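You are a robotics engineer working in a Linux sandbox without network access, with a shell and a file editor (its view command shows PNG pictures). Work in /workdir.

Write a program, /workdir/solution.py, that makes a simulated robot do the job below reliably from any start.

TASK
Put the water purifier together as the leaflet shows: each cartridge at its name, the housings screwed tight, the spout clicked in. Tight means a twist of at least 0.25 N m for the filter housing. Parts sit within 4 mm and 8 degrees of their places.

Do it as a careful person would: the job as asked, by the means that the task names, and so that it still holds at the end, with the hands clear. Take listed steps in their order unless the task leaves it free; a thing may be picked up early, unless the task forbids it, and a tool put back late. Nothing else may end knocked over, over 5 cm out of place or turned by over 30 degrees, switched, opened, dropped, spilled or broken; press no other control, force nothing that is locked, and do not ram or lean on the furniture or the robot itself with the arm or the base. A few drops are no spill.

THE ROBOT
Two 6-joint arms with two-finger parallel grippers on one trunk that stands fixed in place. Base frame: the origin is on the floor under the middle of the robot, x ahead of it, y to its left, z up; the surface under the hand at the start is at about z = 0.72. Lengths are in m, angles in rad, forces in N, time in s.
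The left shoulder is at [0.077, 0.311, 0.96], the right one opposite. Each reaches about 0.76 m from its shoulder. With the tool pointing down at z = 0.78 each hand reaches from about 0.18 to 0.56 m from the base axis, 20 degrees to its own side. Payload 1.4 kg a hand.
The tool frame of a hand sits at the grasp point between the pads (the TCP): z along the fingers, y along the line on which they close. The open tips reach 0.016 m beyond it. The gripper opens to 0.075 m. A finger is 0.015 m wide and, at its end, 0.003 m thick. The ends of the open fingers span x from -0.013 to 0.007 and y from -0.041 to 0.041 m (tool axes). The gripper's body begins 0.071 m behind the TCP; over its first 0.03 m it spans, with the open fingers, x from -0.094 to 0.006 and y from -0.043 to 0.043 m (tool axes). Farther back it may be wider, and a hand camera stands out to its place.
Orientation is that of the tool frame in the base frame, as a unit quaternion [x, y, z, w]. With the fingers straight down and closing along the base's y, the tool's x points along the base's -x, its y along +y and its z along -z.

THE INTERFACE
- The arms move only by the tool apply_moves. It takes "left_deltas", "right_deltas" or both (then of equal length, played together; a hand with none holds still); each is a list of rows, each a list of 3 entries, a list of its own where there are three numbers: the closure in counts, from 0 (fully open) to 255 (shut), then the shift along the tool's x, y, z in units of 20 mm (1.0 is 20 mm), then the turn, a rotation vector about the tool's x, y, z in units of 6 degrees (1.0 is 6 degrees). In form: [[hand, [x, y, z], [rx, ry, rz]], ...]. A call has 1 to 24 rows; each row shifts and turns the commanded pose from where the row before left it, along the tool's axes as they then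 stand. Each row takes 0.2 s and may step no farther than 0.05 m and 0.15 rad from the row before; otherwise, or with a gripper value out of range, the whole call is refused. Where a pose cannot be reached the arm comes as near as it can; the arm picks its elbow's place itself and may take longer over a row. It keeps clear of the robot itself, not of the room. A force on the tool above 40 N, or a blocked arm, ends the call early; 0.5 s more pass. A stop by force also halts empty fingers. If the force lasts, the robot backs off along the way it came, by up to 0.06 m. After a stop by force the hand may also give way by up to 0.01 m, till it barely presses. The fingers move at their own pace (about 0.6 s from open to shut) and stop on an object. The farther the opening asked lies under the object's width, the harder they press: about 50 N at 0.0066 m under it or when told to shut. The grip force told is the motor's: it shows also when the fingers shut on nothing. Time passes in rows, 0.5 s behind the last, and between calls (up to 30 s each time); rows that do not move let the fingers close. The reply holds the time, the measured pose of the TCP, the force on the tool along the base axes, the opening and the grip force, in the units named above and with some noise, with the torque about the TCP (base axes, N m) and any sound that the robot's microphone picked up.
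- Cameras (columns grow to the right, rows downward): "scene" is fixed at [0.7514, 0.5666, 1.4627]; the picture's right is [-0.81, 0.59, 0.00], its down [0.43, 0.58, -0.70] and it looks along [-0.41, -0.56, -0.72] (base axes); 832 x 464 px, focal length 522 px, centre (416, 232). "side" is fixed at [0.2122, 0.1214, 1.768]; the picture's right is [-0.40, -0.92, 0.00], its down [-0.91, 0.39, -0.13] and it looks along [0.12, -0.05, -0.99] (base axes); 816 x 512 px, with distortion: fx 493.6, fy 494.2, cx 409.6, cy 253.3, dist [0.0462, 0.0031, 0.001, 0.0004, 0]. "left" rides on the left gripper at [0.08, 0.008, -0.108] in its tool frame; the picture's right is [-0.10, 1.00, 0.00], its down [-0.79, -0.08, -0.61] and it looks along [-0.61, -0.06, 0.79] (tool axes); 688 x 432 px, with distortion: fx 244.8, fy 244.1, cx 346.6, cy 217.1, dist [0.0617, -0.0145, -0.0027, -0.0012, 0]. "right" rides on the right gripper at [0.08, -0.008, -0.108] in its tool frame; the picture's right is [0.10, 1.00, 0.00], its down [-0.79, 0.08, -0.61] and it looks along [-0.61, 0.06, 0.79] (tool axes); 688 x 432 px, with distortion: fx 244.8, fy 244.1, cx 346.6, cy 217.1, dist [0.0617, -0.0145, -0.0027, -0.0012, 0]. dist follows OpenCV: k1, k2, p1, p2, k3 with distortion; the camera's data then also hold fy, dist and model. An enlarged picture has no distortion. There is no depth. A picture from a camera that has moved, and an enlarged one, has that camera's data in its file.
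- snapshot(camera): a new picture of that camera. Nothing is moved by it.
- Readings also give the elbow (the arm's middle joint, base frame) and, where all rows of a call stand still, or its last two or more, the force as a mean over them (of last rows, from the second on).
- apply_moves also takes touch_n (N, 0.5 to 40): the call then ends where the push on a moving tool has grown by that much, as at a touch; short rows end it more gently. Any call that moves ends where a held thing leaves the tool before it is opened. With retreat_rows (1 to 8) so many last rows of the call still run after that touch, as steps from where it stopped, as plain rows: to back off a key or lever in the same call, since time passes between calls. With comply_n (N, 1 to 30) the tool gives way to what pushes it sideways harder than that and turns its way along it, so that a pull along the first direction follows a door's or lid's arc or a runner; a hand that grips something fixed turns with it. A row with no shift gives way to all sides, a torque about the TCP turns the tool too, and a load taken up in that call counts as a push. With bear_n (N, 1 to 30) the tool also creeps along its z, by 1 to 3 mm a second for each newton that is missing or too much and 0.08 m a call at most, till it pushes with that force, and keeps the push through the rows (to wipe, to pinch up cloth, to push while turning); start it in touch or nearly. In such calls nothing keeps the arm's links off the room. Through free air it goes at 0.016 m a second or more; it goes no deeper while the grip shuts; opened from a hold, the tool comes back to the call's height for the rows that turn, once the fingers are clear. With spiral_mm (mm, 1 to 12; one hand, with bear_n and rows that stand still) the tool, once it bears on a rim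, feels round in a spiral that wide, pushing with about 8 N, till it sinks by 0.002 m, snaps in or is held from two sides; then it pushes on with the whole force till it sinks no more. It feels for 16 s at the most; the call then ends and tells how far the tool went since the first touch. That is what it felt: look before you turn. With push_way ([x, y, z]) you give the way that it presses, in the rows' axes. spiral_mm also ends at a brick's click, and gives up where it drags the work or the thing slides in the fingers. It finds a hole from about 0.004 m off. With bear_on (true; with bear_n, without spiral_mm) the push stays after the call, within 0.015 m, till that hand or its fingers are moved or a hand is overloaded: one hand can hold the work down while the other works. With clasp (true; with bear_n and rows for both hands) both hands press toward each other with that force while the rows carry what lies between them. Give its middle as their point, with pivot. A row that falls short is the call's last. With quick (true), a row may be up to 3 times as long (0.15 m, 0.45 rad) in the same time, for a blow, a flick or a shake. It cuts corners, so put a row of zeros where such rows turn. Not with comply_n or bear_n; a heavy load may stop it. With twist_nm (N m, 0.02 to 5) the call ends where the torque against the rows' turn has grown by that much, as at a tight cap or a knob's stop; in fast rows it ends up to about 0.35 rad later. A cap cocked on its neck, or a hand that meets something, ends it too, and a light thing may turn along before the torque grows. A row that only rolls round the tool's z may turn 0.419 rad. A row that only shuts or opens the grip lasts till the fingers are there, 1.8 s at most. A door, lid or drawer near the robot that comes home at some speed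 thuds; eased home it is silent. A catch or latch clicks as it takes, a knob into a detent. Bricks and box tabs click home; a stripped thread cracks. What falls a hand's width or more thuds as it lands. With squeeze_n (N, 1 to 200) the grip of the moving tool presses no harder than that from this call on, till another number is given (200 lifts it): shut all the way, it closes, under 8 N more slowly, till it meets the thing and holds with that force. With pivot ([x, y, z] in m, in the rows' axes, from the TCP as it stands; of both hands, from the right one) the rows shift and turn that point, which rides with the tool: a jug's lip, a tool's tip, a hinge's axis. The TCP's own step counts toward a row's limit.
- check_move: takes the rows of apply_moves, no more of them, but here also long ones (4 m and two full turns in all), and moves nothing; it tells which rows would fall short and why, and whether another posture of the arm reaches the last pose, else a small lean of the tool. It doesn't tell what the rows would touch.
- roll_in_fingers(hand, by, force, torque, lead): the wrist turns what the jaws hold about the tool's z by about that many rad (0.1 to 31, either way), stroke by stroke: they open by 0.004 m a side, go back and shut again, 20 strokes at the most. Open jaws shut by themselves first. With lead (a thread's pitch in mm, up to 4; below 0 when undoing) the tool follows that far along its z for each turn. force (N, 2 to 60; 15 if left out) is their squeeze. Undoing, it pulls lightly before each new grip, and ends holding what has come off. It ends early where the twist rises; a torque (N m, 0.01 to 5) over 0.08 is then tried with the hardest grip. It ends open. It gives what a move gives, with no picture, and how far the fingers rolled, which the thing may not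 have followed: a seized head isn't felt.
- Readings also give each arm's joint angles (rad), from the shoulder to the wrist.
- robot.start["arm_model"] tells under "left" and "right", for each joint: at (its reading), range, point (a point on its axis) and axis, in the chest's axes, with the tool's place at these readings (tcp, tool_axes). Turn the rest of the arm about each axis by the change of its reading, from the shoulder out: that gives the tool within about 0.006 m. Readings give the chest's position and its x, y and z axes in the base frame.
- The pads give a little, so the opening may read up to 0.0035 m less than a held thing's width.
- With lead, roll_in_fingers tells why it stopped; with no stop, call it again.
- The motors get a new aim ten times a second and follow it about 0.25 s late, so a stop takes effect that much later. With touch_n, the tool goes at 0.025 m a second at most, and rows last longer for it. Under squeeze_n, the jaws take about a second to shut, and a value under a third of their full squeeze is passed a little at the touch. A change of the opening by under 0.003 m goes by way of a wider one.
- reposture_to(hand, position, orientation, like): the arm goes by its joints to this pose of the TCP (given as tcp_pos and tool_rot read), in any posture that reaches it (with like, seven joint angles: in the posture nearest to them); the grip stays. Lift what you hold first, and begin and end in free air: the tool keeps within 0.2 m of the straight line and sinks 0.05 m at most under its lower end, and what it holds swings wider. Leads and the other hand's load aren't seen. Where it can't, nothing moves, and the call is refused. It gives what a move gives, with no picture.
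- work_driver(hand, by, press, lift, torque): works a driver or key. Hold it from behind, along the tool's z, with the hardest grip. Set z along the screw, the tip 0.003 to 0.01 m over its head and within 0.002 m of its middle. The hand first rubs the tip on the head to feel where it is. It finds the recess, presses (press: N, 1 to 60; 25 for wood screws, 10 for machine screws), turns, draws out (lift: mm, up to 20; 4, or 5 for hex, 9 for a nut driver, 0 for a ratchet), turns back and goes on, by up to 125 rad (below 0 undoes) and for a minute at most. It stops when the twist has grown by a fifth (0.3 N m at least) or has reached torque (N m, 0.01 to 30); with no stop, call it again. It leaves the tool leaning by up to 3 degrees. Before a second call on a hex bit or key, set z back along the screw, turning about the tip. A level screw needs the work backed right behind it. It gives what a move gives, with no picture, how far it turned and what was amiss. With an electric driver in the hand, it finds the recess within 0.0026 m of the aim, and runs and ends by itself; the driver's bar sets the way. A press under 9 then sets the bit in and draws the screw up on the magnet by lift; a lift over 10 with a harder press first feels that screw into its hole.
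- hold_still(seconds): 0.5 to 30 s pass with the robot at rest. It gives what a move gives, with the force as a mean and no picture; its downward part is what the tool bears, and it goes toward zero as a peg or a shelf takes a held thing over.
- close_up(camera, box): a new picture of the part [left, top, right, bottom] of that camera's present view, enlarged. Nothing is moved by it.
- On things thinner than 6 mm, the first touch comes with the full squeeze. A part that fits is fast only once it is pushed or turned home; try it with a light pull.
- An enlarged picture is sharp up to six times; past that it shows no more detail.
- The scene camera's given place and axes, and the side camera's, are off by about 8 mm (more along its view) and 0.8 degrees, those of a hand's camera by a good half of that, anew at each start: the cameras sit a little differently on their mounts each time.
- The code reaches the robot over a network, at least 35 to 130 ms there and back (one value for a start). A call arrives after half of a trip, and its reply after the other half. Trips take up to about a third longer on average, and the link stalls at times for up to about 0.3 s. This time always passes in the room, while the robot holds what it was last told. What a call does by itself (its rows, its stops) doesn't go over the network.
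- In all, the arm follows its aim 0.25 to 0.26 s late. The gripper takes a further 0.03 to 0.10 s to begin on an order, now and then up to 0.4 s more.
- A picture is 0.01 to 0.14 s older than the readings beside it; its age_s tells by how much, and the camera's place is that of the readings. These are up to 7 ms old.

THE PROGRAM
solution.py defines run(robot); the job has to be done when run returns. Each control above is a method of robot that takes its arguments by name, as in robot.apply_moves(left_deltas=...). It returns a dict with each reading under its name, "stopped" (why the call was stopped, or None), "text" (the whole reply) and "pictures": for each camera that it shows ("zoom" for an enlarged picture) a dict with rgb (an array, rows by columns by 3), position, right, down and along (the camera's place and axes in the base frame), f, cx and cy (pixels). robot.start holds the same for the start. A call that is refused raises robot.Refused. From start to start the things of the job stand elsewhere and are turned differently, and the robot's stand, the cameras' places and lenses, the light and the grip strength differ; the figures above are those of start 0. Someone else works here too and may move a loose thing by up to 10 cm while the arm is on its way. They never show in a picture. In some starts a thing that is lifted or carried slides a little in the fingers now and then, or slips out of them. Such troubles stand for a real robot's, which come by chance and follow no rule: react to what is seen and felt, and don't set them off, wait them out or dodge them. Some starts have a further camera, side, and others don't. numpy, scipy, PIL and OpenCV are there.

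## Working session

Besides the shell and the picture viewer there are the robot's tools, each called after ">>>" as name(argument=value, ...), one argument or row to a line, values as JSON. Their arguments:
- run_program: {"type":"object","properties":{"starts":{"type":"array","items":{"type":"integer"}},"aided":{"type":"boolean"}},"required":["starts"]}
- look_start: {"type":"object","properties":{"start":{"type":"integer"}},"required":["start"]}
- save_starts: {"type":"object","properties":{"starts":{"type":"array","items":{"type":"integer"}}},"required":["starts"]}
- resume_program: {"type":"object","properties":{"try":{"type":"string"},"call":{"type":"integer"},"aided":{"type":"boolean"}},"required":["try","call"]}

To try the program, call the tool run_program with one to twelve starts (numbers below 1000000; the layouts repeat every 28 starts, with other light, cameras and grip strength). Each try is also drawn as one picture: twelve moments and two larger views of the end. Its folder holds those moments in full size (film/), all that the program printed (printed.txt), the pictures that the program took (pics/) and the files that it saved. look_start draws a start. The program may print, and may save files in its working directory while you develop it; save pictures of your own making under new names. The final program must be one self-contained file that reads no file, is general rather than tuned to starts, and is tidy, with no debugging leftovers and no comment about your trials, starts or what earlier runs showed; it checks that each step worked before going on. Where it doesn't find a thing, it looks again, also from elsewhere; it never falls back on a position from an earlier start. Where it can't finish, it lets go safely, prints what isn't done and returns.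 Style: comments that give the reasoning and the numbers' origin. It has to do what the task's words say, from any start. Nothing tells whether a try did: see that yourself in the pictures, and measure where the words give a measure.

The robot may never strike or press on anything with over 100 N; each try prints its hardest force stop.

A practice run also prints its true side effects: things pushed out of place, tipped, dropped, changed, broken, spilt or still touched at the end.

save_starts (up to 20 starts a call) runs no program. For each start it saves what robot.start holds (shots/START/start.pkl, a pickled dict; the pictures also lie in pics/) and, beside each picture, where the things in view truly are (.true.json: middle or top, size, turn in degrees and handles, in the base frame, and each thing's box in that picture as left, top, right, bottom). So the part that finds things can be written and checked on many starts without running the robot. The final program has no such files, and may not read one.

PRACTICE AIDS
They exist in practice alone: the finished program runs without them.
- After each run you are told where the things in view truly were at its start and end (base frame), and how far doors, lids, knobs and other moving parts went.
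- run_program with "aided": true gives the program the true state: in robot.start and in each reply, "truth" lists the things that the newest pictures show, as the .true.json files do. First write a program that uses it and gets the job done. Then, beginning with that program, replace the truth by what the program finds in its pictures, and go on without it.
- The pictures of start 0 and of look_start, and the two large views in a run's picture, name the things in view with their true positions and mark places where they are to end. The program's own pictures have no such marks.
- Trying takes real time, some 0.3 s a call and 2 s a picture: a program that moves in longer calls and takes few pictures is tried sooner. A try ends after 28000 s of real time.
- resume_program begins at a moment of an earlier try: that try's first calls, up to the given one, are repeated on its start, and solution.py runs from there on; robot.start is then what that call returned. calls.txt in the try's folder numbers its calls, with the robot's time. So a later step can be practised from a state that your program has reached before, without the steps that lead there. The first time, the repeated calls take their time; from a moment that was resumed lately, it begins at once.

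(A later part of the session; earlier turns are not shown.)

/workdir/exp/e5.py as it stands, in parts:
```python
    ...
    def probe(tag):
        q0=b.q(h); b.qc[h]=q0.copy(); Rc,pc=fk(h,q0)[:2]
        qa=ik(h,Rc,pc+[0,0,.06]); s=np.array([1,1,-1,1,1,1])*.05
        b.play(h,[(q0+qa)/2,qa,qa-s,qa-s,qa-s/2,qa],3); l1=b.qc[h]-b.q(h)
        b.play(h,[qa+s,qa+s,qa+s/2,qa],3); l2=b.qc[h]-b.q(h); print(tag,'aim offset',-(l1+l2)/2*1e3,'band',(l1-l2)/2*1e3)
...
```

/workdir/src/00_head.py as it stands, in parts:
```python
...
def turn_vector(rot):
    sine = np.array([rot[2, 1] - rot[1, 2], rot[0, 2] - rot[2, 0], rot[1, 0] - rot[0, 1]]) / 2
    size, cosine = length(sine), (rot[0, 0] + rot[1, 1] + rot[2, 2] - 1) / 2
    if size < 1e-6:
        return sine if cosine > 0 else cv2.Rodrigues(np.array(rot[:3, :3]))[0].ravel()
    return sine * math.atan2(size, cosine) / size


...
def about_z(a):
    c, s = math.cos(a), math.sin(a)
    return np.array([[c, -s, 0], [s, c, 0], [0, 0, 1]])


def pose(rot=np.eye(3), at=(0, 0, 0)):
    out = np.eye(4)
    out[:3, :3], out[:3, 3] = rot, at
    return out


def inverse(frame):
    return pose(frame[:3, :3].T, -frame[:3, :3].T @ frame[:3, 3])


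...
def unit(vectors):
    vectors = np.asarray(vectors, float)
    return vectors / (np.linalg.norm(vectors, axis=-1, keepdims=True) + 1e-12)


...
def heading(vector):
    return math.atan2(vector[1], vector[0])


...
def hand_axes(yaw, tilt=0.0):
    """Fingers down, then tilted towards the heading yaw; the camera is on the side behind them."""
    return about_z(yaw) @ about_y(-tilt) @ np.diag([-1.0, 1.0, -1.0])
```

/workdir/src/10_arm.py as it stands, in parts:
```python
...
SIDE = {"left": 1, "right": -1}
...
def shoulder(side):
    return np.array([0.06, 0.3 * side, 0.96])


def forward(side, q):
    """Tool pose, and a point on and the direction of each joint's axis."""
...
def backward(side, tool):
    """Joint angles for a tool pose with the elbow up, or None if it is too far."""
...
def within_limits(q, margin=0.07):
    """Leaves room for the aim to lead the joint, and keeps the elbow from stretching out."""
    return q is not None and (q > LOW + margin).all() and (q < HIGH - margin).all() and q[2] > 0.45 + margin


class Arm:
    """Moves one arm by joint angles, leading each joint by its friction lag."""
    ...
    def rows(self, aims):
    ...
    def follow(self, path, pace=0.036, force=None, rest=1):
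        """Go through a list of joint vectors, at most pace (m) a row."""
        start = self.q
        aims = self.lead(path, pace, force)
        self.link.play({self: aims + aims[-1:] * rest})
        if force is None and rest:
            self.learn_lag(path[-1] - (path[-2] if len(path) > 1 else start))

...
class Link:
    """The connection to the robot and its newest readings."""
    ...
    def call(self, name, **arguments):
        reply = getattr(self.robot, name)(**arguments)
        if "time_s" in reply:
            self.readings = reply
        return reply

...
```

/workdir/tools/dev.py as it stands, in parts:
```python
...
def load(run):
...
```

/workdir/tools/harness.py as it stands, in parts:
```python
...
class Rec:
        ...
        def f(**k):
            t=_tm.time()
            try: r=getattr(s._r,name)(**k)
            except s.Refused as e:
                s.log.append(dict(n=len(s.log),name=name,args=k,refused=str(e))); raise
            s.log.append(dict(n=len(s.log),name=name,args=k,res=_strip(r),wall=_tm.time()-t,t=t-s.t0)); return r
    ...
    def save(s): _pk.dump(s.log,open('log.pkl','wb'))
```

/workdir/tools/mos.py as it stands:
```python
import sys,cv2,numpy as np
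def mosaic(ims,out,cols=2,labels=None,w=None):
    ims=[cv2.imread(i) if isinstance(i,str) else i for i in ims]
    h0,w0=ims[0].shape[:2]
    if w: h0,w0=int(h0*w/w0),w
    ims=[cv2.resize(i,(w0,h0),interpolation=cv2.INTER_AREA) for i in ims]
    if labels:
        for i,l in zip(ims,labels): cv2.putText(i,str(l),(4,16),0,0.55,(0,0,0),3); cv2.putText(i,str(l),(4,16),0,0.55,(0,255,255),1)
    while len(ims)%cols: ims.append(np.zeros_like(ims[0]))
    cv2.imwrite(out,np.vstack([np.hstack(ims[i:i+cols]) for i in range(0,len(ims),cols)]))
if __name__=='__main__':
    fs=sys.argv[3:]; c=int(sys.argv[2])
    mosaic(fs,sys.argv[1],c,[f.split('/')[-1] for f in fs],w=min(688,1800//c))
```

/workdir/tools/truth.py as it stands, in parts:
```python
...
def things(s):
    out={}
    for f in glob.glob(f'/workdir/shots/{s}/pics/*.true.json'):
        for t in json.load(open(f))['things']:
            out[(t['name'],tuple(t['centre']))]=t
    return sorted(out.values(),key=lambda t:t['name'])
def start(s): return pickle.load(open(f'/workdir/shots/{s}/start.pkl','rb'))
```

```bash
cd /workdir; cat src/40_map.py src/50_find.py; ls tools exp runs
```

```text
# ---------------------------------------------------------------- self-calibration
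# The hands truly lie some degrees from where the motors say. That is explained to about 0.7 mm by
# these unknowns of each arm, which are fitted together with the poses of all that is seen.

OFFSETS, SAG, MOUNT, CAMERA = slice(0, 6), slice(6, 12), slice(12, 18), slice(18, 24)
ERROR_SPREAD = np.array([0.04] * 6                              # zero points of the joints
                        + [1e-6, 0.003, 0.003, 0.01, 0.01, 1e-6]  # sag of the gears, rad per N m
                        + [0.01] * 3 + [0.007] * 3               # pose of the shoulder
                        + [0.006] * 3 + [0.005] * 3)             # pose of the camera on the hand
# What is left differs from picture to picture: play in the joints (rad).
PLAY = np.array([0.0015, 0.0015, 0.0015, 0.002, 0.002, 0.002])


def gravity_torque(side, q):
    """From rough link masses (kg); the fitted sag makes up for their error."""
    tool, origins, axes = forward(side, q)
    centres = np.vstack([(origins[1:4] + origins[2:5]) / 2, origins[4], carry(tool, [-0.04, 0, -0.11])])
    masses = np.array([1.2, 1.0, 0.45, 0.4, 0.6]) * (np.arange(1, 6) >= np.arange(6)[:, None])
    levers = masses @ centres - masses.sum(1)[:, None] * origins
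    return (cross(levers, -9.81 * Z) * axes).sum(1)


def lever_effect(lever):
    """How a step about one point (turn, shift) shows as a step about a point that far from it."""
    effect = np.eye(6)
    effect[3:, :3] = cross(lever, np.eye(3))
    return effect


def both(rot):
    return np.kron(np.eye(2), rot)


class Landmark:
    """A thing for as long as it stays put. spread: of its first guess, turn and shift in the room."""

    def __init__(self, guess, spread):
        self.pose, self.guess, self.root = guess, guess, np.linalg.cholesky(np.linalg.inv(spread)).T
        self.spread = spread


class Map:
    """Errors of the arms and poses of the things, by least squares over all sightings."""

    def __init__(self):
        self.errors = {side: np.zeros(24) for side in SIDE.values()}
        self.spread = {side: np.diag(ERROR_SPREAD ** 2) for side in SIDE.values()}
        self.play = {side: np.zeros(6) for side in SIDE.values()}
        self.views, self.fingers = [], {}

    def mount(self, side):
        step = self.errors[side][MOUNT]
        return nudged(pose(at=shoulder(side)), step) @ pose(at=-shoulder(side))

    def true_joints(self, side, q, play):
        errors = self.errors[side]
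        return q + errors[OFFSETS] + errors[SAG] * gravity_torque(side, q) + play

    def tool(self, side, q, play=None):
        """True pose of the tool at these readings; the newest picture tells the joints' play."""
        play = self.play[side] if play is None else play
        return self.mount(side) @ forward(side, self.true_joints(side, q, play))[0]

    def joints(self, side, tool):
        """The readings at which the tool truly has this pose, or None."""
        true = backward(side, inverse(self.mount(side)) @ tool)
        if true is None:
            return None
        return 2 * true - self.true_joints(side, true - self.errors[side][OFFSETS], self.play[side]) \
            - self.errors[side][OFFSETS]

    def on_hand(self, view):
        """Pose of the view's camera in the tool frame."""
        return nudged(view.mount, self.errors[view.arm.side][CAMERA])

    def camera(self, view):
        return self.tool(view.arm.side, view.q, view.play) @ self.on_hand(view)

    def camera_effect(self, view, play):
        """The camera's pose, and its step (about its own place) for each error and for play."""
        side = view.arm.side
        mount, on_hand = self.mount(side), self.on_hand(view)
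        true = self.true_joints(side, view.q, play)
        tool = forward(side, true)[0]
        camera = mount @ tool @ on_hand
        joints = both(mount[:3, :3]) @ jacobian(side, true, (tool @ on_hand)[:3, 3])
        effect = np.hstack([joints, joints * gravity_torque(side, view.q),
                            lever_effect(camera[:3, 3] - carry(mount, shoulder(side))), both((mount @ tool)[:3, :3])])
        return camera, effect, joints * PLAY

    def expect(self, view, at, spread):
        """Pose and covariance in the view's camera frame of what has this pose in the room."""
        camera, effect, play = self.camera_effect(view, view.play)
        own = play @ play.T
        if not view.sightings:
            own = own + effect @ self.spread[view.arm.side] @ effect.T
        lever, into = lever_effect(at[:3, 3] - camera[:3, 3]), both(camera[:3, :3].T)
        return inverse(camera) @ at, into @ (lever @ own @ lever.T + spread) @ into.T

    def add(self, view, landmark, sighting):
        if view not in self.views:
            self.views.append(view)
        view.sightings.append((landmark, sighting))

    def equations(self, view, columns, width):
        """Misfits of a view's sightings, their slopes, and the slopes for the view's own play."""
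        camera, effect, play = self.camera_effect(view, view.play)
        back, into, first = inverse(camera), both(camera[:3, :3].T), columns[view.arm.side]
        blocks = []
        for landmark, sighting in view.sightings:
            misfit = sighting.misfit(back @ landmark.pose)
            direct = sighting.root @ into
            moved = -direct @ lever_effect(landmark.pose[:3, 3] - camera[:3, 3])
            slopes = np.zeros((6, width))
            slopes[:, first:first + 24] = moved @ effect
            slopes[:, columns[landmark]:columns[landmark] + 6] = direct
            blocks.append(np.column_stack([misfit - moved @ play @ (view.play / PLAY), moved @ play, slopes]))
        block = np.vstack(blocks)
        return block[:, 0], block[:, 1:7], block[:, 7:]

    def solve(self, rounds=1):
        landmarks = list(dict.fromkeys(mark for view in self.views for mark, _ in view.sightings))
        columns = {1: 0, -1: 24, **{mark: 48 + 6 * k for k, mark in enumerate(landmarks)}}
        width = 48 + 6 * len(landmarks)
        for _ in range(rounds):
            known, pull = np.zeros((width, width)), np.zeros(width)
            priors = [(columns[side], np.diag(1 / ERROR_SPREAD), errors / ERROR_SPREAD)
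                      for side, errors in self.errors.items()]
            priors += [(columns[mark], mark.root, mark.root @ difference(mark.pose, mark.guess)) for mark in landmarks]
            for side, (view, sighting) in self.fingers.items():
                on_hand = self.on_hand(view)
                slopes = -sighting.root @ both(on_hand[:3, :3].T) @ lever_effect(-on_hand[:3, 3])
                priors.append((columns[side] + CAMERA.start, slopes, sighting.misfit(inverse(on_hand))))
            for first, slopes, misfit in priors:
                span = slice(first, first + slopes.shape[1])
                known[span, span] += slopes.T @ slopes
                pull[span] += slopes.T @ misfit
            blocks = []
            for view in self.views:
                misfit, play, slopes = self.equations(view, columns, width)
                used = np.flatnonzero(slopes.any(0))
                blocks.append((misfit, play, slopes[:, used], used, np.ones(len(misfit))))
            # Reweighting keeps a false fit, or a thing that was moved meanwhile, from bending the rest.
            for _ in range(3):
                total, push, gains = known.copy(), pull.copy(), []
                for misfit, play, slopes, used, weights in blocks:
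                    gain = np.linalg.solve(play.T * weights @ play + np.eye(6), play.T * weights)
                    firm = np.diag(weights) - (weights[:, None] * play) @ gain
                    total[np.ix_(used, used)] += slopes.T @ firm @ slopes
                    push[used] += slopes.T @ firm @ misfit
                    gains.append(gain)
                step = -np.linalg.solve(total, push)
                for view, gain, (misfit, play, slopes, used, weights) in zip(self.views, gains, blocks):
                    left = misfit + slopes @ step[used]
                    slack = -gain @ left
                    view.play = slack * PLAY
                    view.misfits = np.linalg.norm((left + play @ slack).reshape(-1, 6), axis=1)
                    weights[:] = np.repeat(1 / (1 + (view.misfits / 5) ** 2), 6)
            for side in self.errors:
                self.errors[side] += step[columns[side]:columns[side] + 24]
            for mark in landmarks:
                mark.pose = nudged(mark.pose, step[columns[mark]:columns[mark] + 6])
        # Only errors relative to what was seen matter, so hold the best known landmark fixed.
        most = max(landmarks, key=lambda mark: total[columns[mark] + 3, columns[mark] + 3])
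        total[np.arange(6) + columns[most], np.arange(6) + columns[most]] *= 100
        spread = np.linalg.inv(total)
        for side in self.errors:
            self.spread[side] = spread[columns[side]:columns[side] + 24, columns[side]:columns[side] + 24]
        for mark in landmarks:
            mark.spread = spread[columns[mark]:columns[mark] + 6, columns[mark]:columns[mark] + 6]
        for view in self.views:
            self.play[view.arm.side] = view.play


# ---------------------------------------------------------------- finding things

def upright(x, y, z, yaw=0.0):
    return pose(about_z(yaw), [x, y, z])


def spread_of(turns, shifts):
    return np.diag(np.concatenate([np.ones(3) * turns, np.ones(3) * shifts]) ** 2)


class Grid:
    """The part of the table that the arms can reach, as a raster with x down the rows."""

    def __init__(self, pitch):
        self.pitch = pitch
        self.x, self.y = np.meshgrid(np.arange(0.1, 0.8, pitch), np.arange(-0.72, 0.72, pitch), indexing="ij")

    def warp(self, view, camera, image, height):
        """The picture as it would lie on a level plane, and where that plane is in view."""
        points = carry(inverse(camera), np.stack([self.x, self.y, np.full_like(self.x, height)], -1))
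        pixels = view.pixels(points)
        return sample(image, pixels), view.shows(pixels) & (points[..., 2] > 0.05)

    def box(self, half_length, half_width, yaw, reach):
        ticks = np.arange(-math.ceil(reach / self.pitch), math.ceil(reach / self.pitch) + 1) * self.pitch
        x, y = np.meshgrid(ticks, ticks, indexing="ij")
        along, across = x * math.cos(yaw) + y * math.sin(yaw), y * math.cos(yaw) - x * math.sin(yaw)
        return ((abs(along) <= half_length) & (abs(across) <= half_width)).astype(np.float32)

    def peaks(self, scores, count, apart):
        """Best (score, layer, x, y) of a stack of score maps."""
        best, layer = scores.max(0), scores.argmax(0)
        for _ in range(count):
            at = np.unravel_index(best.argmax(), best.shape)
            yield float(best[at]), layer[at], self.x[at], self.y[at]
            best[np.hypot(self.x - self.x[at], self.y - self.y[at]) < apart] = -9


def wood_colour(view, camera):
    """The table top fills most of the middle of the work space."""
    grid = Grid(0.012)
    colours, seen = grid.warp(view, camera, view.image, TABLE)
    seen &= (abs(grid.x - 0.4) < 0.2) & (abs(grid.y) < 0.5)
    colours = colours[seen] if seen.sum() > 50 else view.image[~view.hidden]
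    # Boards, shadows and parts are darker than the wood; of the rest the base is the bluer part.
    colours = colours[colours[:, 0] >= np.percentile(colours[:, 0], 45)]
    tint = colours[:, 2] - colours[:, 0]
    return np.median(colours[tint <= np.percentile(tint, 60)], 0)


def search_base(view, camera):
    """Find the base with the camera's pose known only to some degrees: a white oblong on wood,
    confirmed by the edges of its necks and labels. Returns a sighting or None."""
    grid = Grid(0.008)
    colours, seen = grid.warp(view, camera, view.blurred(2) - wood_colour(view, camera).astype(np.float32),
                              TABLE + BASE.top)
    white = np.minimum((colours[..., 2] - colours[..., 0] - 0.1) / 0.08, (colours[..., 1] + 0.3) / 0.15)
    white = (np.clip(white, -1, 1) * seen).astype(np.float32)
    yaws, scores = np.arange(0, math.pi, math.pi / 18), []
    for yaw in yaws:
        inside = grid.box(0.135, 0.05, yaw, 0.19)
        around = grid.box(0.175, 0.09, yaw, 0.19) - grid.box(0.15, 0.065, yaw, 0.19)
        kernel = inside / inside.sum() - around / around.sum()
        scores.append(cv2.filter2D(white, -1, kernel, borderType=cv2.BORDER_CONSTANT))
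    back = inverse(camera)
    for score, layer, x, y in grid.peaks(np.array(scores), 3, 0.06):
        if score < 0.5:
            break
        tried = []
        for twist, scale in itertools.product(np.add.outer([0, math.pi], [-0.11, 0, 0.11]).ravel(), (0.94, 1, 1.06)):
            at = back @ upright(x, y, TABLE, yaws[layer] + twist)
            tried.append(view.slide(BASE, shifted(at, at[:3, 3] * (scale - 1)), 0.035))
        fits = [view.fit(BASE, at, spread_of(0.08, 0.03), reaches=(12, 9, 7, 5, 4, 2.5, 2))
                for at, _ in sorted(tried, key=lambda one: -one[1])[:3]]
        fits = [fit for fit in fits if fit and fit.support > 0.82 and fit.count > 90]
        if fits:
            return max(fits, key=lambda fit: fit.count)
    return None


exp:
e1.py
e2.py
e3.py
e4.py
e5.py
g5.py
lib0.py
lib1.py
s1.py

runs:
002_start0
004_start0
005_start35
005_start63
005_start7
006_start0
007_start7
008_start7
009_start7
010_start7
011_start0
011_start1
011_start10
011_start11
011_start2
011_start3
011_start4
011_start5
011_start6
011_start7
011_start8
011_start9
012_start7

tools:
basefit.py
cols.py
data.py
dev.py
efit.py
fing.py
g1.py
g2.py
g3.py
g4.py
harness.py
kin0.py
maps.py
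mkcal.py
mos.py
stiff.py
t_base.py
truth.py
```

```bash
cd /workdir; cat tools/harness.py tools/dev.py tools/fing.py tools/t_base.py tools/mkcal.py tools/truth.py; echo ------; cat exp/s1.py exp/g5.py
```

```text
# ---- development harness (not part of the final program)
import pickle as _pk, time as _tm
np.set_printoptions(precision=4,suppress=True,linewidth=200)
def _strip(r):
    r=dict(r)
    if r.get('pictures'): r['pictures']={k:{a:b for a,b in c.items() if a!='rgb'} for k,c in r['pictures'].items()}
    return r
class Rec:
    def __init__(s,robot):
        s._r=robot; s.start=robot.start; s.Refused=robot.Refused; s.log=[dict(n=0,name='start',res=_strip(robot.start))]; s.t0=_tm.time()
    def __getattr__(s,name):
        if name.startswith('_'): raise AttributeError(name)
        def f(**k):
            t=_tm.time()
            try: r=getattr(s._r,name)(**k)
            except s.Refused as e:
                s.log.append(dict(n=len(s.log),name=name,args=k,refused=str(e))); raise
            s.log.append(dict(n=len(s.log),name=name,args=k,res=_strip(r),wall=_tm.time()-t,t=t-s.t0)); return r
        return f
    def save(s): _pk.dump(s.log,open('log.pkl','wb'))
import sys,glob,pickle,json,os,numpy as np,cv2
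sys.path.insert(0,'/workdir/tools')
np.set_printoptions(precision=4,suppress=True,linewidth=200)
def source(): return ''.join(open(f).read() for f in sorted(glob.glob('/workdir/src/*.py')))
open('/workdir/view/sol.py','w').write(source()) if not os.environ.get('KEEP') else None
sys.path.insert(0,'/workdir/view')
from sol import *
from mos import mosaic
from truth import things
def load(run):
    "log entries of a run, with the pictures put back"
    d=f'/workdir/runs/{run}'; L=pickle.load(open(d+'/log.pkl','rb'))
    fs=[f for f in sorted(glob.glob(d+'/pics/*.png'),key=lambda f:int(f.split('/')[-1].split('_')[0])) if '/000_' not in f]
    E=[l for l in L if l['name'] in('snapshot','close_up') and 'res' in l]
    assert len(E)==len(fs),(len(E),len(fs))
    st=L[0]['res']
    for l in L:
        if 'time_s' in l.get('res',{}): st=l['res']
        l.setdefault('state',st)
    for f,e in zip(fs,E): e['file']=f
    return L,E
def cam(e):
    c=dict(e['cam']) if 'cam' in e else dict(list(e['res']['pictures'].values())[0]); c['rgb']=cv2.imread(e['file'])[...,::-1].copy(); return c
from dev import *
from scipy.optimize import least_squares
class A:
    def __init__(s,e,h):
        s.side=SIDE[h]; s.name=h; s.link=s; s.readings=e['state']
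    reading=Arm.reading; q=Arm.q; opening=Arm.opening
def view(e):
    v=View(A(e,e['args']['camera']),cam(e)); v.file=e['file']; v.hide_hand(inverse(v.mount),.007); return v
def draw(v,items,sc=1,box=None):
    im=cv2.resize(np.clip(np.exp(v.image[...,::-1])-12,0,255).astype(np.uint8),None,fx=sc,fy=sc,interpolation=cv2.INTER_CUBIC).copy()
    for shape,at,*bl in items:
        own,px,ac,st=v.outline(shape,at,bl[0] if bl else ())
        if len(px)==0: continue
        off,ok=v.find_edges(px,ac,st,2); ok&=abs(off)<1.2
        for p,k in zip((px+.5)*sc-.5,ok): cv2.circle(im,tuple((p*8).round().astype(int)),8,(0,255,0) if k else (255,0,255),-1,cv2.LINE_AA,3)
    return im if box is None else im[box[1]*sc:box[3]*sc,box[0]*sc:box[2]*sc]
def crop(v,items,at,r,size=400):
    u=v.pixels(at); k=r*v.f/at[2]; sc=int(np.clip(round(size/2/k),1,6)); im=draw(v,items,sc)
    return cv2.resize(cv2.getRectSubPix(im,(int(2*k*sc),)*2,tuple(map(float,(u+.5)*sc))),(size,size),interpolation=cv2.INTER_AREA)
if __name__=='__main__':
    S=[]
    for s in range(12):
        L,E=load(f'011_start{s}')
        for h in SIDE:
            vs=[view(e) for e in E if e['args']['camera']==h]; v=vs[0]
            v.image=np.mean([u.image for u in vs],0); S.append(v)
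            v.at=v.slide(Fingers(v.opening),inverse(v.mount),.012)[0]
    sp=np.diag([.004]*3+[.006]*3)**2
    for it in range(3):
        D=[]
        for v in S:
            g=inverse(v.mount); g[:3,3]=v.at[:3,3]; r=v.fit(Fingers(v.opening),g,sp); v.at=r.pose; v.sup=r.support
            D.append(difference(inverse(v.at),v.mount))
        D=np.array(D); print(it,'mean',D.mean(0)*1e3,'sd',D.std(0)*1e3,'sup',np.mean([v.sup for v in S]))
        x0=np.vstack([Fingers.outer,Fingers.inner,Fingers.end]); M=[]
        def segs(x): return [(x[a],x[a+1]) for a in(0,1,3,4,6)]
        for v in S:
            F=Fingers(v.opening)
            for way in(-1,1):
                for k,(a,b) in enumerate(segs(x0)):
                    t=np.linspace(.12,.88,8)[:,None]; P=v.pixels(carry(v.at,F.placed(a+t*(b-a),way))); d=unit(P[-1]-P[0]); n=np.array([d[1],-d[0]])
                    o=v.pixels(carry(v.at,F.placed(a,way)+1e-4*[Y*way,Y*way,-X-Y*way,-X-Y*way,Z][k]))-v.pixels(carry(v.at,F.placed(a,way))); n*=np.sign(n@o)
                    off,ok=v.find_edges(P,np.tile(n,(8,1)),np.tile(LIGHTER,(8,1)),4); M.append((v,way,k,t[ok],(P+off[:,None]*n)[ok],n))
        def res(x):
            x=x.reshape(-1,3); sg=segs(x)
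            return np.concatenate([(v.pixels(carry(v.at,Fingers(v.opening).placed(sg[k][0]+t*(sg[k][1]-sg[k][0]),way)))-P)@n for v,way,k,t,P,n in M]+[((x-x0)*np.array([[2e4,100,2e4],[2e4,100,500],[2e4,100,2e4],[500,100,2e4],[500,100,500],[500,100,2e4],[2e5,2e5,500],[2e5,2e5,500]])).ravel(),[1e5*(x[6,2]-x[7,2])]])
        x=least_squares(res,x0.ravel(),loss='soft_l1',f_scale=.4,max_nfev=6).x.reshape(-1,3)
        Fingers.outer,Fingers.inner,Fingers.end=x[:3],x[3:6],x[6:]
    print(x*1e3)
    mosaic([draw(v,[(Fingers(v.opening),v.at)],2,(130,170,560,390)) for v in S[:4]],'/workdir/view/a.png',2)
def getcal(name):
    V,M,mark,G=pickle.load(open(f'/workdir/view/cal_{name}.pkl','rb'))
    for v in V: v.image=np.log(cv2.imread(v.file)[...,::-1].astype(np.float32)+12)
    return V,M,mark,G
from fing import *
import time
def calibrate(V,log=print):
    M=Map()
    for side in (1,-1):
        own=[v for v in V if v.arm.side==side]; v=own[0]; import copy; m=copy.copy(v); m.image=np.mean([u.image for u in own],0); m.blurs={}
        F=Fingers(v.opening); s=m.fit(F,m.slide(F,inverse(v.mount),.012)[0],spread_of(.005,.008)); M.fingers[side]=(m,s)
        for u in own: u.hide_hand(s.pose,.0015)
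    mark=None; o=[]
    for v in V:
        s=search_base(v,M.camera(v)); o.append(s and (s.count,round(s.support,2)))
        if s:
            if mark is None:
                T=M.camera(v)@s.pose; mark=Landmark(upright(T[0,3],T[1,3],TABLE,heading(T[:3,0])),spread_of([.0005,.0005,1],[1,1,.0002]))
            M.add(v,mark,s)
    M.solve(3)
    for i,v in enumerate(V):
        if not v.sightings:
            at,sp=M.expect(v,mark.pose,mark.spread); s=v.fit(BASE,v.slide(BASE,at,.012)[0],sp*4)
            if s and s.support>.6 and s.count>40: M.add(v,mark,s); o[i]=('+',s.count)
    M.solve(1); log(o)
    return M,mark
if __name__=='__main__':
  for s in map(int,sys.argv[1:]):
    L,E=load(f'011_start{s}'); V=[view(e) for e in E]; t=time.time()
    M,mark=calibrate(V,lambda o:print(s,str(o).replace('np.float64','').replace(' ','')))
    b=[t for t in things(s) if 'base' in t['name']][0]
    print('   err',(mark.pose[:2,3]-b['centre'][:2])*1e3,round(np.degrees(heading(mark.pose[:3,0]))-b['yaw'],1),'misfit',np.round([v.misfits[0] for v in M.views],1),'t',round(time.time()-t,1))
from t_base import *
for name in sys.argv[1:]:
    L,E=load(name); V=[view(e) for e in E]; M,mark=calibrate(V,lambda o:None); s=int(name.split('start')[1])%28
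    b=[t for t in things(s) if 'base' in t['name']][0]
    G=mark.pose@inverse(upright(*b['centre'][:2],TABLE,np.radians(b['yaw'])))
    print(name,np.round([v.misfits[0] for v in M.views],1))
    for v in V: v.blurs={}; v.image=None
    for m,_ in M.fingers.values(): m.blurs={}; m.image=None
    pickle.dump((V,M,mark,G),open(f'/workdir/view/cal_{name}.pkl','wb'))
import json,glob,pickle,numpy as np
def things(s):
    out={}
    for f in glob.glob(f'/workdir/shots/{s}/pics/*.true.json'):
        for t in json.load(open(f))['things']:
            out[(t['name'],tuple(t['centre']))]=t
    return sorted(out.values(),key=lambda t:t['name'])
def start(s): return pickle.load(open(f'/workdir/shots/{s}/start.pkl','rb'))
------
def survey_poses(side):
    out=[]
    for az,r,z,tilt,yaw in ((25,.27,1.01,6,0),(0,.22,1.01,3,0),(-5,.40,1.0,12,-65),(-40,.27,1.01,5,0),(-35,.42,1.0,14,70)):
        a=math.radians(az)*side
        p=shoulder(side)*[1,1,0]+[r*math.cos(a),r*math.sin(a),z]
        R=about_z(a)@about_y(-math.radians(tilt))@hand_axes(math.radians(yaw)*side)
        out.append(backward(side,pose(R,p))); assert within_limits(out[-1]),(az,out[-1])
    return out if side>0 else out[::-1]
def run(robot):
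    robot=Rec(robot)
    try:
        link=Link(robot); arms=[Arm(link,n) for n in SIDE]
        P={a:survey_poses(a.side) for a in arms}
        for k in range(5):
            paths={a:[P[a][k]] for a in arms}
            if k==0:
                for a in arms: paths[a].insert(0,a.q-[0,.17,0,-.1,0,0])
            aims={a:a.lead(paths[a],.04) for a in arms}
            link.play({a:v+v[-1:]*2 for a,v in aims.items()})
            for a in arms: link.call('close_up',camera=a.name,box=[40,0,648,382])
        print('wall',_tm.time()-robot.t0)
    finally: robot.save()
def run(robot):
    robot=Rec(robot)
    try:
        link=Link(robot); A={n:Arm(link,n) for n in SIDE}; T=robot.start['truth']
        def get(n,f=lambda t:True): return np.array([t for t in T if n in t['name'] and f(t)][0]['centre'])
        def view(h,c,yaw,tilt,d,w,off=-.30):
            a=A[h]; R=hand_axes(heading(c-shoulder(a.side))+math.radians(yaw),math.radians(tilt))
            p=c-R@unit([off,0,1])*d-R@[.08,0,-.108]; q=backward(a.side,pose(R,p))
            if not within_limits(q): print('no',h,c,yaw,tilt,p); return
            a.follow([q],rest=2); v=unit([off,0,1]); 
            cm=np.array([[.1*-a.side,.995,0],[-.787,-.077*a.side,-.612],[-.61,-.06*a.side,.79]])@v; u=np.array([346.6,217.1])+245*cm[:2]/cm[2]
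            u=np.maximum(u,[w/2,w*.314]); link.call('close_up',camera=h,box=[int(x) for x in(u[0]-w/2,u[1]-w*.314,u[0]+w/2,u[1]+w*.314)]); print(robot.log[-1]['n'],h,p)
        def go(h,p,tilt=10): a=A[h]; a.follow([backward(a.side,pose(hand_axes(heading(np.array(p)-shoulder(a.side)),math.radians(tilt)),p))])
        go('left',[.28,.2,1.0]); go('right',[.27,-.22,1.02])
        pl=get('plug',lambda t:t['tilt']>20); ca=get('mineral')
        view('left',pl,0,0,.2,130); view('left',pl,50,10,.2,130); view('left',pl,-20,25,.22,130)
        view('left',ca,0,0,.24,200); view('left',ca,60,10,.24,200); view('left',ca,20,25,.26,200)
        go('left',[.28,.3,1.0])
        b=get('base'); so=b+about_z(math.radians(-93))@[.121,.032,.025]
        view('right',so,0,0,.22,130); view('right',so,40,25,.25,130); view('right',so,70,5,.22,130)
        go('right',[.27,-.22,1.03]); sp=get('spout')
        go('right',[.2,-.35,1.05],30)
        view('right',sp,0,25,.38,330,-.4); view('right',sp+Z*.03,-50,25,.33,330,-.4); view('right',sp+Z*.03,-85,25,.33,330,-.4); view('right',sp+Z*.03,60,25,.33,330,-.4)
    finally: robot.save()
```

View /workdir/start0/pics/000_scene.png

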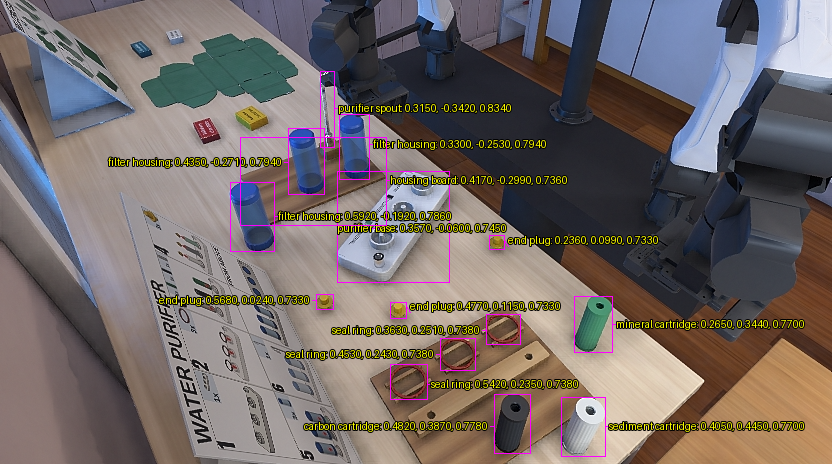

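```bash
cd /workdir; export OMP_NUM_THREADS=1; python3 - <<'E'
import sys; sys.path.insert(0,'tools')
from truth import *
for t in things(7): print({k:v for k,v in t.items() if k not in('box',)})
E
ls runs/006_start0/pics | tr '\n' ' '
```

```text
{'name': 'carbon cartridge', 'centre': [0.502, 0.309, 0.778], 'size': [0.035, 0.035, 0.1], 'yaw': 40.0, 'tilt': 0, 'foot_top_z': [0.728, 0.828]}
{'name': 'cartridge board', 'centre': [0.375, 0.22, 0.731], 'size': [0.21, 0.27, 0.022], 'yaw': -90.0, 'tilt': 0, 'foot_top_z': [0.72, 0.742]}
{'name': 'end plug', 'centre': [0.251, -0.056, 0.733], 'size': [0.028, 0.028, 0.027], 'yaw': -115.0, 'tilt': 0, 'foot_top_z': [0.72, 0.747]}
{'name': 'end plug', 'centre': [0.208, 0.014, 0.732], 'size': [0.028, 0.028, 0.027], 'yaw': 129.0, 'tilt': 49, 'foot_top_z': [0.711, 0.753]}
{'name': 'end plug', 'centre': [0.383, 0.254, 0.741], 'size': [0.028, 0.028, 0.027], 'yaw': 70.0, 'tilt': 0, 'foot_top_z': [0.728, 0.755]}
{'name': 'filter housing', 'centre': [0.269, -0.331, 0.794], 'size': [0.054, 0.054, 0.132], 'yaw': -134.0, 'tilt': 0, 'foot_top_z': [0.728, 0.86]}
{'name': 'filter housing', 'centre': [0.392, -0.302, 0.794], 'size': [0.054, 0.054, 0.132], 'yaw': 141.0, 'tilt': 0, 'foot_top_z': [0.728, 0.86]}
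{'name': 'filter housing', 'centre': [0.5, -0.372, 0.794], 'size': [0.054, 0.054, 0.132], 'yaw': 89.0, 'tilt': 0, 'foot_top_z': [0.728, 0.86]}
{'name': 'housing board', 'centre': [0.389, -0.387, 0.736], 'size': [0.18, 0.27, 0.032], 'yaw': -84.0, 'tilt': 0, 'foot_top_z': [0.72, 0.752]}
{'name': 'mineral cartridge', 'centre': [0.221, 0.074, 0.738], 'size': [0.035, 0.035, 0.1], 'yaw': 82.0, 'tilt': 90, 'foot_top_z': [0.717, 0.76]}
{'name': 'purifier base', 'centre': [0.405, -0.059, 0.745], 'size': [0.28, 0.11, 0.05], 'yaw': -93.0, 'tilt': 0, 'foot_top_z': [0.72, 0.77]}
{'name': 'purifier spout', 'centre': [0.297, -0.447, 0.834], 'size': [0.018, 0.069, 0.201], 'yaw': -84.0, 'tilt': 1, 'foot_top_z': [0.733, 0.936]}
{'name': 'seal ring', 'centre': [0.287, 0.155, 0.738], 'size': [0.055, 0.055, 0.005], 'yaw': -90.0, 'tilt': 0, 'foot_top_z': [0.736, 0.741]}
{'name': 'seal ring', 'centre': [0.375, 0.156, 0.738], 'size': [0.055, 0.055, 0.005], 'yaw': -90.0, 'tilt': 0, 'foot_top_z': [0.736, 0.741]}
{'name': 'seal ring', 'centre': [0.465, 0.156, 0.738], 'size': [0.055, 0.055, 0.005], 'yaw': -90.0, 'tilt': 0, 'foot_top_z': [0.736, 0.741]}
{'name': 'sediment cartridge', 'centre': [0.344, 0.377, 0.77], 'size': [0.035, 0.035, 0.1], 'yaw': -95.0, 'tilt': 0, 'foot_top_z': [0.72, 0.82]}
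000_left.json 000_left.png 000_right.json 000_right.png 000_scene.json 000_scene.png 000_side.json 000_side.png 008_right.json 008_right.png 009_zoom.json 009_zoom.png 038_right.json 038_right.png 039_zoom.json 039_zoom.png 042_right.json 042_right.png 043_zoom.json 043_zoom.png 045_right.json 045_right.png 046_zoom.json 046_zoom.png 047_zoom.json 047_zoom.png 049_right.json 049_right.png 050_zoom.json 050_zoom.png 053_right.json 053_right.png 054_zoom.json 054_zoom.png 056_right.json 056_right.png 057_zoom.json 057_zoom.png 062_right.json 062_right.png 063_zoom.json 063_zoom.png 067_right.json 067_right.png 068_zoom.json 068_zoom.png 071_left.json 071_left.png 072_zoom.json 072_zoom.png 075_left.json 075_left.png 076_zoom.json 076_zoom.png 078_left.json 078_left.png 079_zoom.json 079_zoom.png 083_left.json 083_left.png 084_zoom.json 084_zoom.png 086_left.json 086_left.png 087_zoom.json 087_zoom.png 091_left.json 091_left.png 092_zoom.json 092_zoom.png 094_left.json 094_left.png 095_zoom.json 095_zoom.png 
```

```bash
cd /workdir; export OMP_NUM_THREADS=1; python3 - <<'E'
import sys; sys.path.insert(0,'tools')
from truth import *
for s in range(14):
    print(s,[(t['name'].split()[0][:4],t['centre'],t['yaw'],t['tilt']) for t in things(s) if t['tilt']>20 or 'base' in t['name']])
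E
```

```text
0 [('puri', [0.357, -0.06, 0.745], 26.0, 0)]
1 [('filt', [0.68, -0.405, 0.746], 102.0, 91), ('mine', [0.316, 0.35, 0.737], -1.0, 90), ('puri', [0.313, -0.122, 0.745], 1.0, 0)]
2 [('carb', [0.53, 0.41, 0.737], 89.0, 90), ('puri', [0.397, 0.007, 0.745], 171.0, 0)]
3 [('filt', [0.593, -0.129, 0.747], -61.0, 91), ('puri', [0.469, 0.001, 0.745], 171.0, 0)]
4 [('end', [0.538, 0.263, 0.733], -176.0, 57), ('filt', [0.344, -0.315, 0.747], -165.0, 91), ('puri', [0.45, -0.127, 0.745], -91.0, 0)]
5 [('puri', [0.414, 0.045, 0.745], 143.0, 0)]
6 [('puri', [0.468, 0.067, 0.745], -90.0, 0)]
7 [('end', [0.208, 0.014, 0.732], 129.0, 49), ('mine', [0.221, 0.074, 0.738], 82.0, 90), ('puri', [0.405, -0.059, 0.745], -93.0, 0)]
8 [('filt', [0.484, -0.125, 0.747], 176.0, 91), ('filt', [0.546, -0.107, 0.747], -8.0, 91), ('puri', [0.405, 0.089, 0.745], -84.0, 0)]
9 [('puri', [0.483, -0.071, 0.745], 172.0, 0)]
10 [('filt', [0.276, -0.076, 0.746], -179.0, 91), ('filt', [0.57, -0.13, 0.746], -5.0, 91), ('mine', [0.221, 0.421, 0.737], 85.0, 90), ('puri', [0.379, 0.083, 0.745], -34.0, 0)]
11 [('puri', [0.417, -0.14, 0.745], -103.0, 0)]
12 [('filt', [0.364, -0.208, 0.746], 173.0, 91), ('filt', [0.654, -0.439, 0.747], 65.0, 91), ('puri', [0.52, -0.121, 0.745], -98.0, 0), ('sedi', [0.531, 0.352, 0.738], -91.0, 90)]
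13 [('filt', [0.316, -0.222, 0.746], 22.0, 91), ('puri', [0.394, -0.016, 0.745], 93.0, 0)]
```

```bash
cd /workdir; cat > exp/g6.py <<'E'
def run(robot):
    robot=Rec(robot)
    try:
        link=Link(robot); A={n:Arm(link,n) for n in SIDE}; T=robot.start['truth']
        def get(n,f=lambda t:True):
            c=[t for t in T if n in t['name'] and f(t)]
            return np.array(c[0]['centre']) if c else None
        def view(h,c,yaw,tilt,d,w,off=-.30):
            a=A[h]; R=hand_axes(heading(c-shoulder(a.side))+math.radians(yaw),math.radians(tilt))
            p=c-R@unit([off,0,1])*d-R@[.08,0,-.108]; q=backward(a.side,pose(R,p))
            if not within_limits(q): print('no',h,c,yaw,tilt,p); return
            try: a.follow([q],rest=2)
            except Stopped as e: print('stopped',e); return
            v=unit([off,0,1]); 
            cm=np.array([[.1*-a.side,.995,0],[-.787,-.077*a.side,-.612],[-.61,-.06*a.side,.79]])@v; u=np.array([346.6,217.1])+245*cm[:2]/cm[2]
            u=np.maximum(u,[w/2,w*.314]); link.call('close_up',camera=h,box=[int(x) for x in(u[0]-w/2,u[1]-w*.314,u[0]+w/2,u[1]+w*.314)]); print(robot.log[-1]['n'],h,p)
        def go(h,p,tilt=10): a=A[h]; a.follow([backward(a.side,pose(hand_axes(heading(np.array(p)-shoulder(a.side)),math.radians(tilt)),p))])
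        go('left',[.28,.3,1.0]); go('right',[.27,-.22,1.02])
        pl=get('plug',lambda t:t['tilt']>20); ca=get('cartridge',lambda t:t['tilt']>20); ho=get('filter',lambda t:t['tilt']>20)
        if pl is not None:
            view('left',pl,0,10,.2,130); view('left',pl,60,10,.2,130); view('left',pl,-60,10,.2,130); view('left',pl,-20,40,.22,130)
            go('left',[.28,.3,1.0])
            view('right',ho,0,5,.30,260); view('right',ho,70,5,.3,260); view('right',ho,-70,5,.3,260)
            go('right',[.27,-.22,1.03])
            b=get('base'); so=b+about_z(math.radians(-91))@[.121,.032,.025]
            view('right',so,0,0,.22,130); view('right',so,40,25,.25,130); view('right',so,70,5,.22,130)
        else:
            view('left',ca,0,0,.22,200); view('left',ca,80,0,.22,200); view('left',ca,-80,0,.22,200); view('left',ca,0,20,.26,200)
            go('left',[.28,.3,1.0])
            sp=get('spout'); go('right',[.2,-.35,1.05],30)
            view('right',sp,0,25,.38,330,-.4); view('right',sp+Z*.03,-50,25,.33,330,-.4); view('right',sp+Z*.03,-85,25,.33,330,-.4); view('right',sp+Z*.03,60,25,.33,330,-.4);view('right',sp+Z*.03,90,15,.33,330,-.4)
            out=[]
            for h in ('left',):
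              a=A[h]
              for yaw,tilt in((0,0),(0,25),(-60,0),(-60,25),(-90,0),(-90,30),(60,0),(-130,0)):
                for z in (.735,.80,.87,.95,1.02):
                  for y in (.0,.1,.2,.3):
                    goals=[pose(hand_axes(math.radians(yaw),math.radians(tilt)),[x,y,z]) for x in np.arange(.34,.1,-.015)]
                    here=forward(a.side,a.aim)[0]; rows=[]
                    for g in goals:
                        st=inverse(here)@g; rows.append([0,(st[:3,3]/.02).tolist(),(turn_vector(st)/math.radians(6)).tolist()]); here=g
                    try: r=link.call('check_move',left_deltas=rows)['text']
                    except robot.Refused as e: r='REF '+str(e)
                    out.append((yaw,tilt,z,y,r))
            _pk.dump(out,open('probe.pkl','wb'))
    finally: robot.save()
E
cat src/00_head.py src/10_arm.py tools/harness.py exp/g6.py > solution.py
```

```text
(no output)
```

>>> run_program(
  starts=[4,1],
  aided=true,
)

```text
start 4: the program ran to its end; ended at 49 s after 25 calls; force stops 0; side effects: none; picture: runs/013_start4/film.png
truly, at the start (base frame, m): purifier base middle [0.45, -0.127, 0.745], turned -91.0 degrees; seal ring middle [0.343, 0.083, 0.738], turned -91.0 degrees; sediment cartridge middle [0.428, 0.186, 0.778], turned -70.0 degrees; end plug middle [0.354, 0.293, 0.733], turned -92.0 degrees; seal ring middle [0.433, 0.082, 0.738], turned -91.0 degrees; carbon cartridge middle [0.499, 0.302, 0.77], turned -178.0 degrees; end plug middle [0.57, -0.051, 0.733], turned 9.0 degrees; seal ring middle [0.523, 0.081, 0.738], turned -91.0 degrees; mineral cartridge middle [0.278, 0.261, 0.77], turned -99.0 degrees; end plug middle [0.538, 0.263, 0.733], turned -176.0 degrees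; filter housing middle [0.278, -0.313, 0.786], turned -33.0 degrees; filter housing middle [0.344, -0.315, 0.747], turned -165.0 degrees; filter housing middle [0.582, -0.223, 0.786], turned -41.0 degrees; purifier spout middle [0.284, -0.545, 0.834], turned -78.0 degrees; corner post middle [0.305, 0.645, 0.793], turned -90.0 degrees; post cap middle [0.305, 0.582, 0.737], turned -90.0 degrees
truly, at the end (base frame, m): purifier base middle [0.45, -0.127, 0.745], turned -91.0 degrees; seal ring middle [0.343, 0.083, 0.738], turned -91.0 degrees; sediment cartridge middle [0.428, 0.186, 0.778], turned -70.0 degrees; end plug middle [0.354, 0.293, 0.733], turned -92.0 degrees; seal ring middle [0.433, 0.082, 0.738], turned -91.0 degrees; carbon cartridge middle [0.498, 0.304, 0.77], turned -168.0 degrees; end plug middle [0.57, -0.051, 0.733], turned 9.0 degrees; seal ring middle [0.523, 0.081, 0.738], turned -91.0 degrees; mineral cartridge middle [0.278, 0.261, 0.77], turned -99.0 degrees; end plug middle [0.538, 0.263, 0.733], turned -176.0 degrees; filter housing middle [0.278, -0.313, 0.786], turned -33.0 degrees; filter housing middle [0.344, -0.315, 0.747], turned -165.0 degrees; filter housing middle [0.582, -0.223, 0.786], turned -41.0 degrees; purifier spout middle [0.284, -0.545, 0.834], turned -78.0 degrees; water purifier leaflet middle [0.761, -0.197, 0.853], turned -94.0 degrees; housing board middle [0.37, -0.476, 0.736], turned -78.0 degrees
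4 left [0.5457 0.2624 0.8192]
6 left [0.5423 0.2693 0.8192]
8 left [0.5413 0.2561 0.8192]
10 left [0.4896 0.285  0.8225]
13 right [ 0.3222 -0.3138  0.9251]
15 right [ 0.3355 -0.3351  0.9251]
18 right [ 0.3376 -0.2941  0.9251]
21 right [ 0.4965 -0.2465  0.8727]
23 right [ 0.447  -0.2838  0.8926]
25 right [ 0.4816 -0.241   0.8738]

start 1: the program ran to its end; ended at 41 s after 177 calls; force stops 0; side effects: none; picture: runs/013_start1/film.png
truly, at the start (base frame, m): purifier base middle [0.313, -0.122, 0.745], turned 1.0 degrees; seal ring middle [0.282, 0.12, 0.738], turned -94.0 degrees; sediment cartridge middle [0.398, 0.22, 0.778], turned -99.0 degrees; end plug middle [0.257, -0.016, 0.733], turned 59.0 degrees; seal ring middle [0.372, 0.113, 0.738], turned -94.0 degrees; carbon cartridge middle [0.505, 0.259, 0.778], turned 142.0 degrees; end plug middle [0.535, -0.03, 0.733], turned -144.0 degrees; seal ring middle [0.462, 0.107, 0.738], turned -94.0 degrees; mineral cartridge middle [0.316, 0.35, 0.737], turned -1.0 degrees; end plug middle [0.466, 0.028, 0.733], turned -45.0 degrees; filter housing middle [0.401, -0.262, 0.786], turned 102.0 degrees; filter housing middle [0.45, -0.362, 0.794], turned -76.0 degrees; filter housing middle [0.68, -0.405, 0.746], turned 102.0 degrees; purifier spout middle [0.36, -0.492, 0.834], turned -82.0 degrees; side rail middle [0.39, 0.511, 0.742], turned 0.0 degrees; side rail middle [0.39, 0.565, 0.742], turned 0.0 degrees
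truly, at the end (base frame, m): purifier base middle [0.313, -0.122, 0.745], turned 1.0 degrees; seal ring middle [0.282, 0.12, 0.738], turned -94.0 degrees; sediment cartridge middle [0.398, 0.22, 0.778], turned -99.0 degrees; end plug middle [0.257, -0.016, 0.733], turned 59.0 degrees; seal ring middle [0.372, 0.113, 0.738], turned -94.0 degrees; carbon cartridge middle [0.505, 0.259, 0.778], turned 142.0 degrees; end plug middle [0.535, -0.03, 0.733], turned -144.0 degrees; seal ring middle [0.462, 0.107, 0.738], turned -94.0 degrees; mineral cartridge middle [0.316, 0.35, 0.737], turned -1.0 degrees; end plug middle [0.466, 0.028, 0.733], turned -45.0 degrees; filter housing middle [0.401, -0.262, 0.786], turned 102.0 degrees; filter housing middle [0.45, -0.362, 0.794], turned -76.0 degrees; filter housing middle [0.68, -0.405, 0.746], turned 102.0 degrees; purifier spout middle [0.36, -0.492, 0.834], turned -82.0 degrees; cartridge board middle [0.376, 0.177, 0.731], turned -94.0 degrees; housing board middle [0.45, -0.429, 0.736], turned -82.0 degrees
4 left [0.3325 0.3532 0.8397]
6 left [0.3157 0.3668 0.8397]
9 left [0.322  0.3343 0.8397]
11 left [0.2735 0.3417 0.8713]
15 right [ 0.2262 -0.4064  1.03  ]
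17 right [ 0.3443 -0.3706  1.0258]
no right [ 0.36  -0.492  0.864] -85 25 [ 0.4168 -0.3835  1.0258]
no right [ 0.36  -0.492  0.864] 60 25 [ 0.2513 -0.5483  1.0258]
no right [ 0.36  -0.492  0.864] 90 15 [ 0.3102 -0.5699  1.0446]
```

```bash
cd /workdir; export OMP_NUM_THREADS=1; python3 tools/mos.py view/a.png 3 runs/013_start4/pics/*_zoom.png; python3 tools/mos.py view/b.png 3 runs/013_start1/pics/*_zoom.png; python3 - <<'E'
import pickle,re
o=pickle.load(open('/workdir/runs/013_start1/probe.pkl','rb'))
print(o[0]); print(o[9]); print(o[13])
E
```

```text
(0, 0, 0.735, 0.0, "left hand would fall short: row 7, 8, 9, 10, 11, 12, 13, 14, 15, 16, 17 (row 7: the arm would meet the robot's body; short by 0.016 m and 0.0 rad; no clear posture reaches the last pose from here)")
(0, 0, 0.87, 0.1, "left hand would fall short: row 13, 14, 15, 16, 17 (row 13: the arm would meet the robot's body; short by 0.013 m and 0.0 rad; no clear posture reaches the last pose from here)")
(0, 0, 0.95, 0.1, 'every row is in reach')
```

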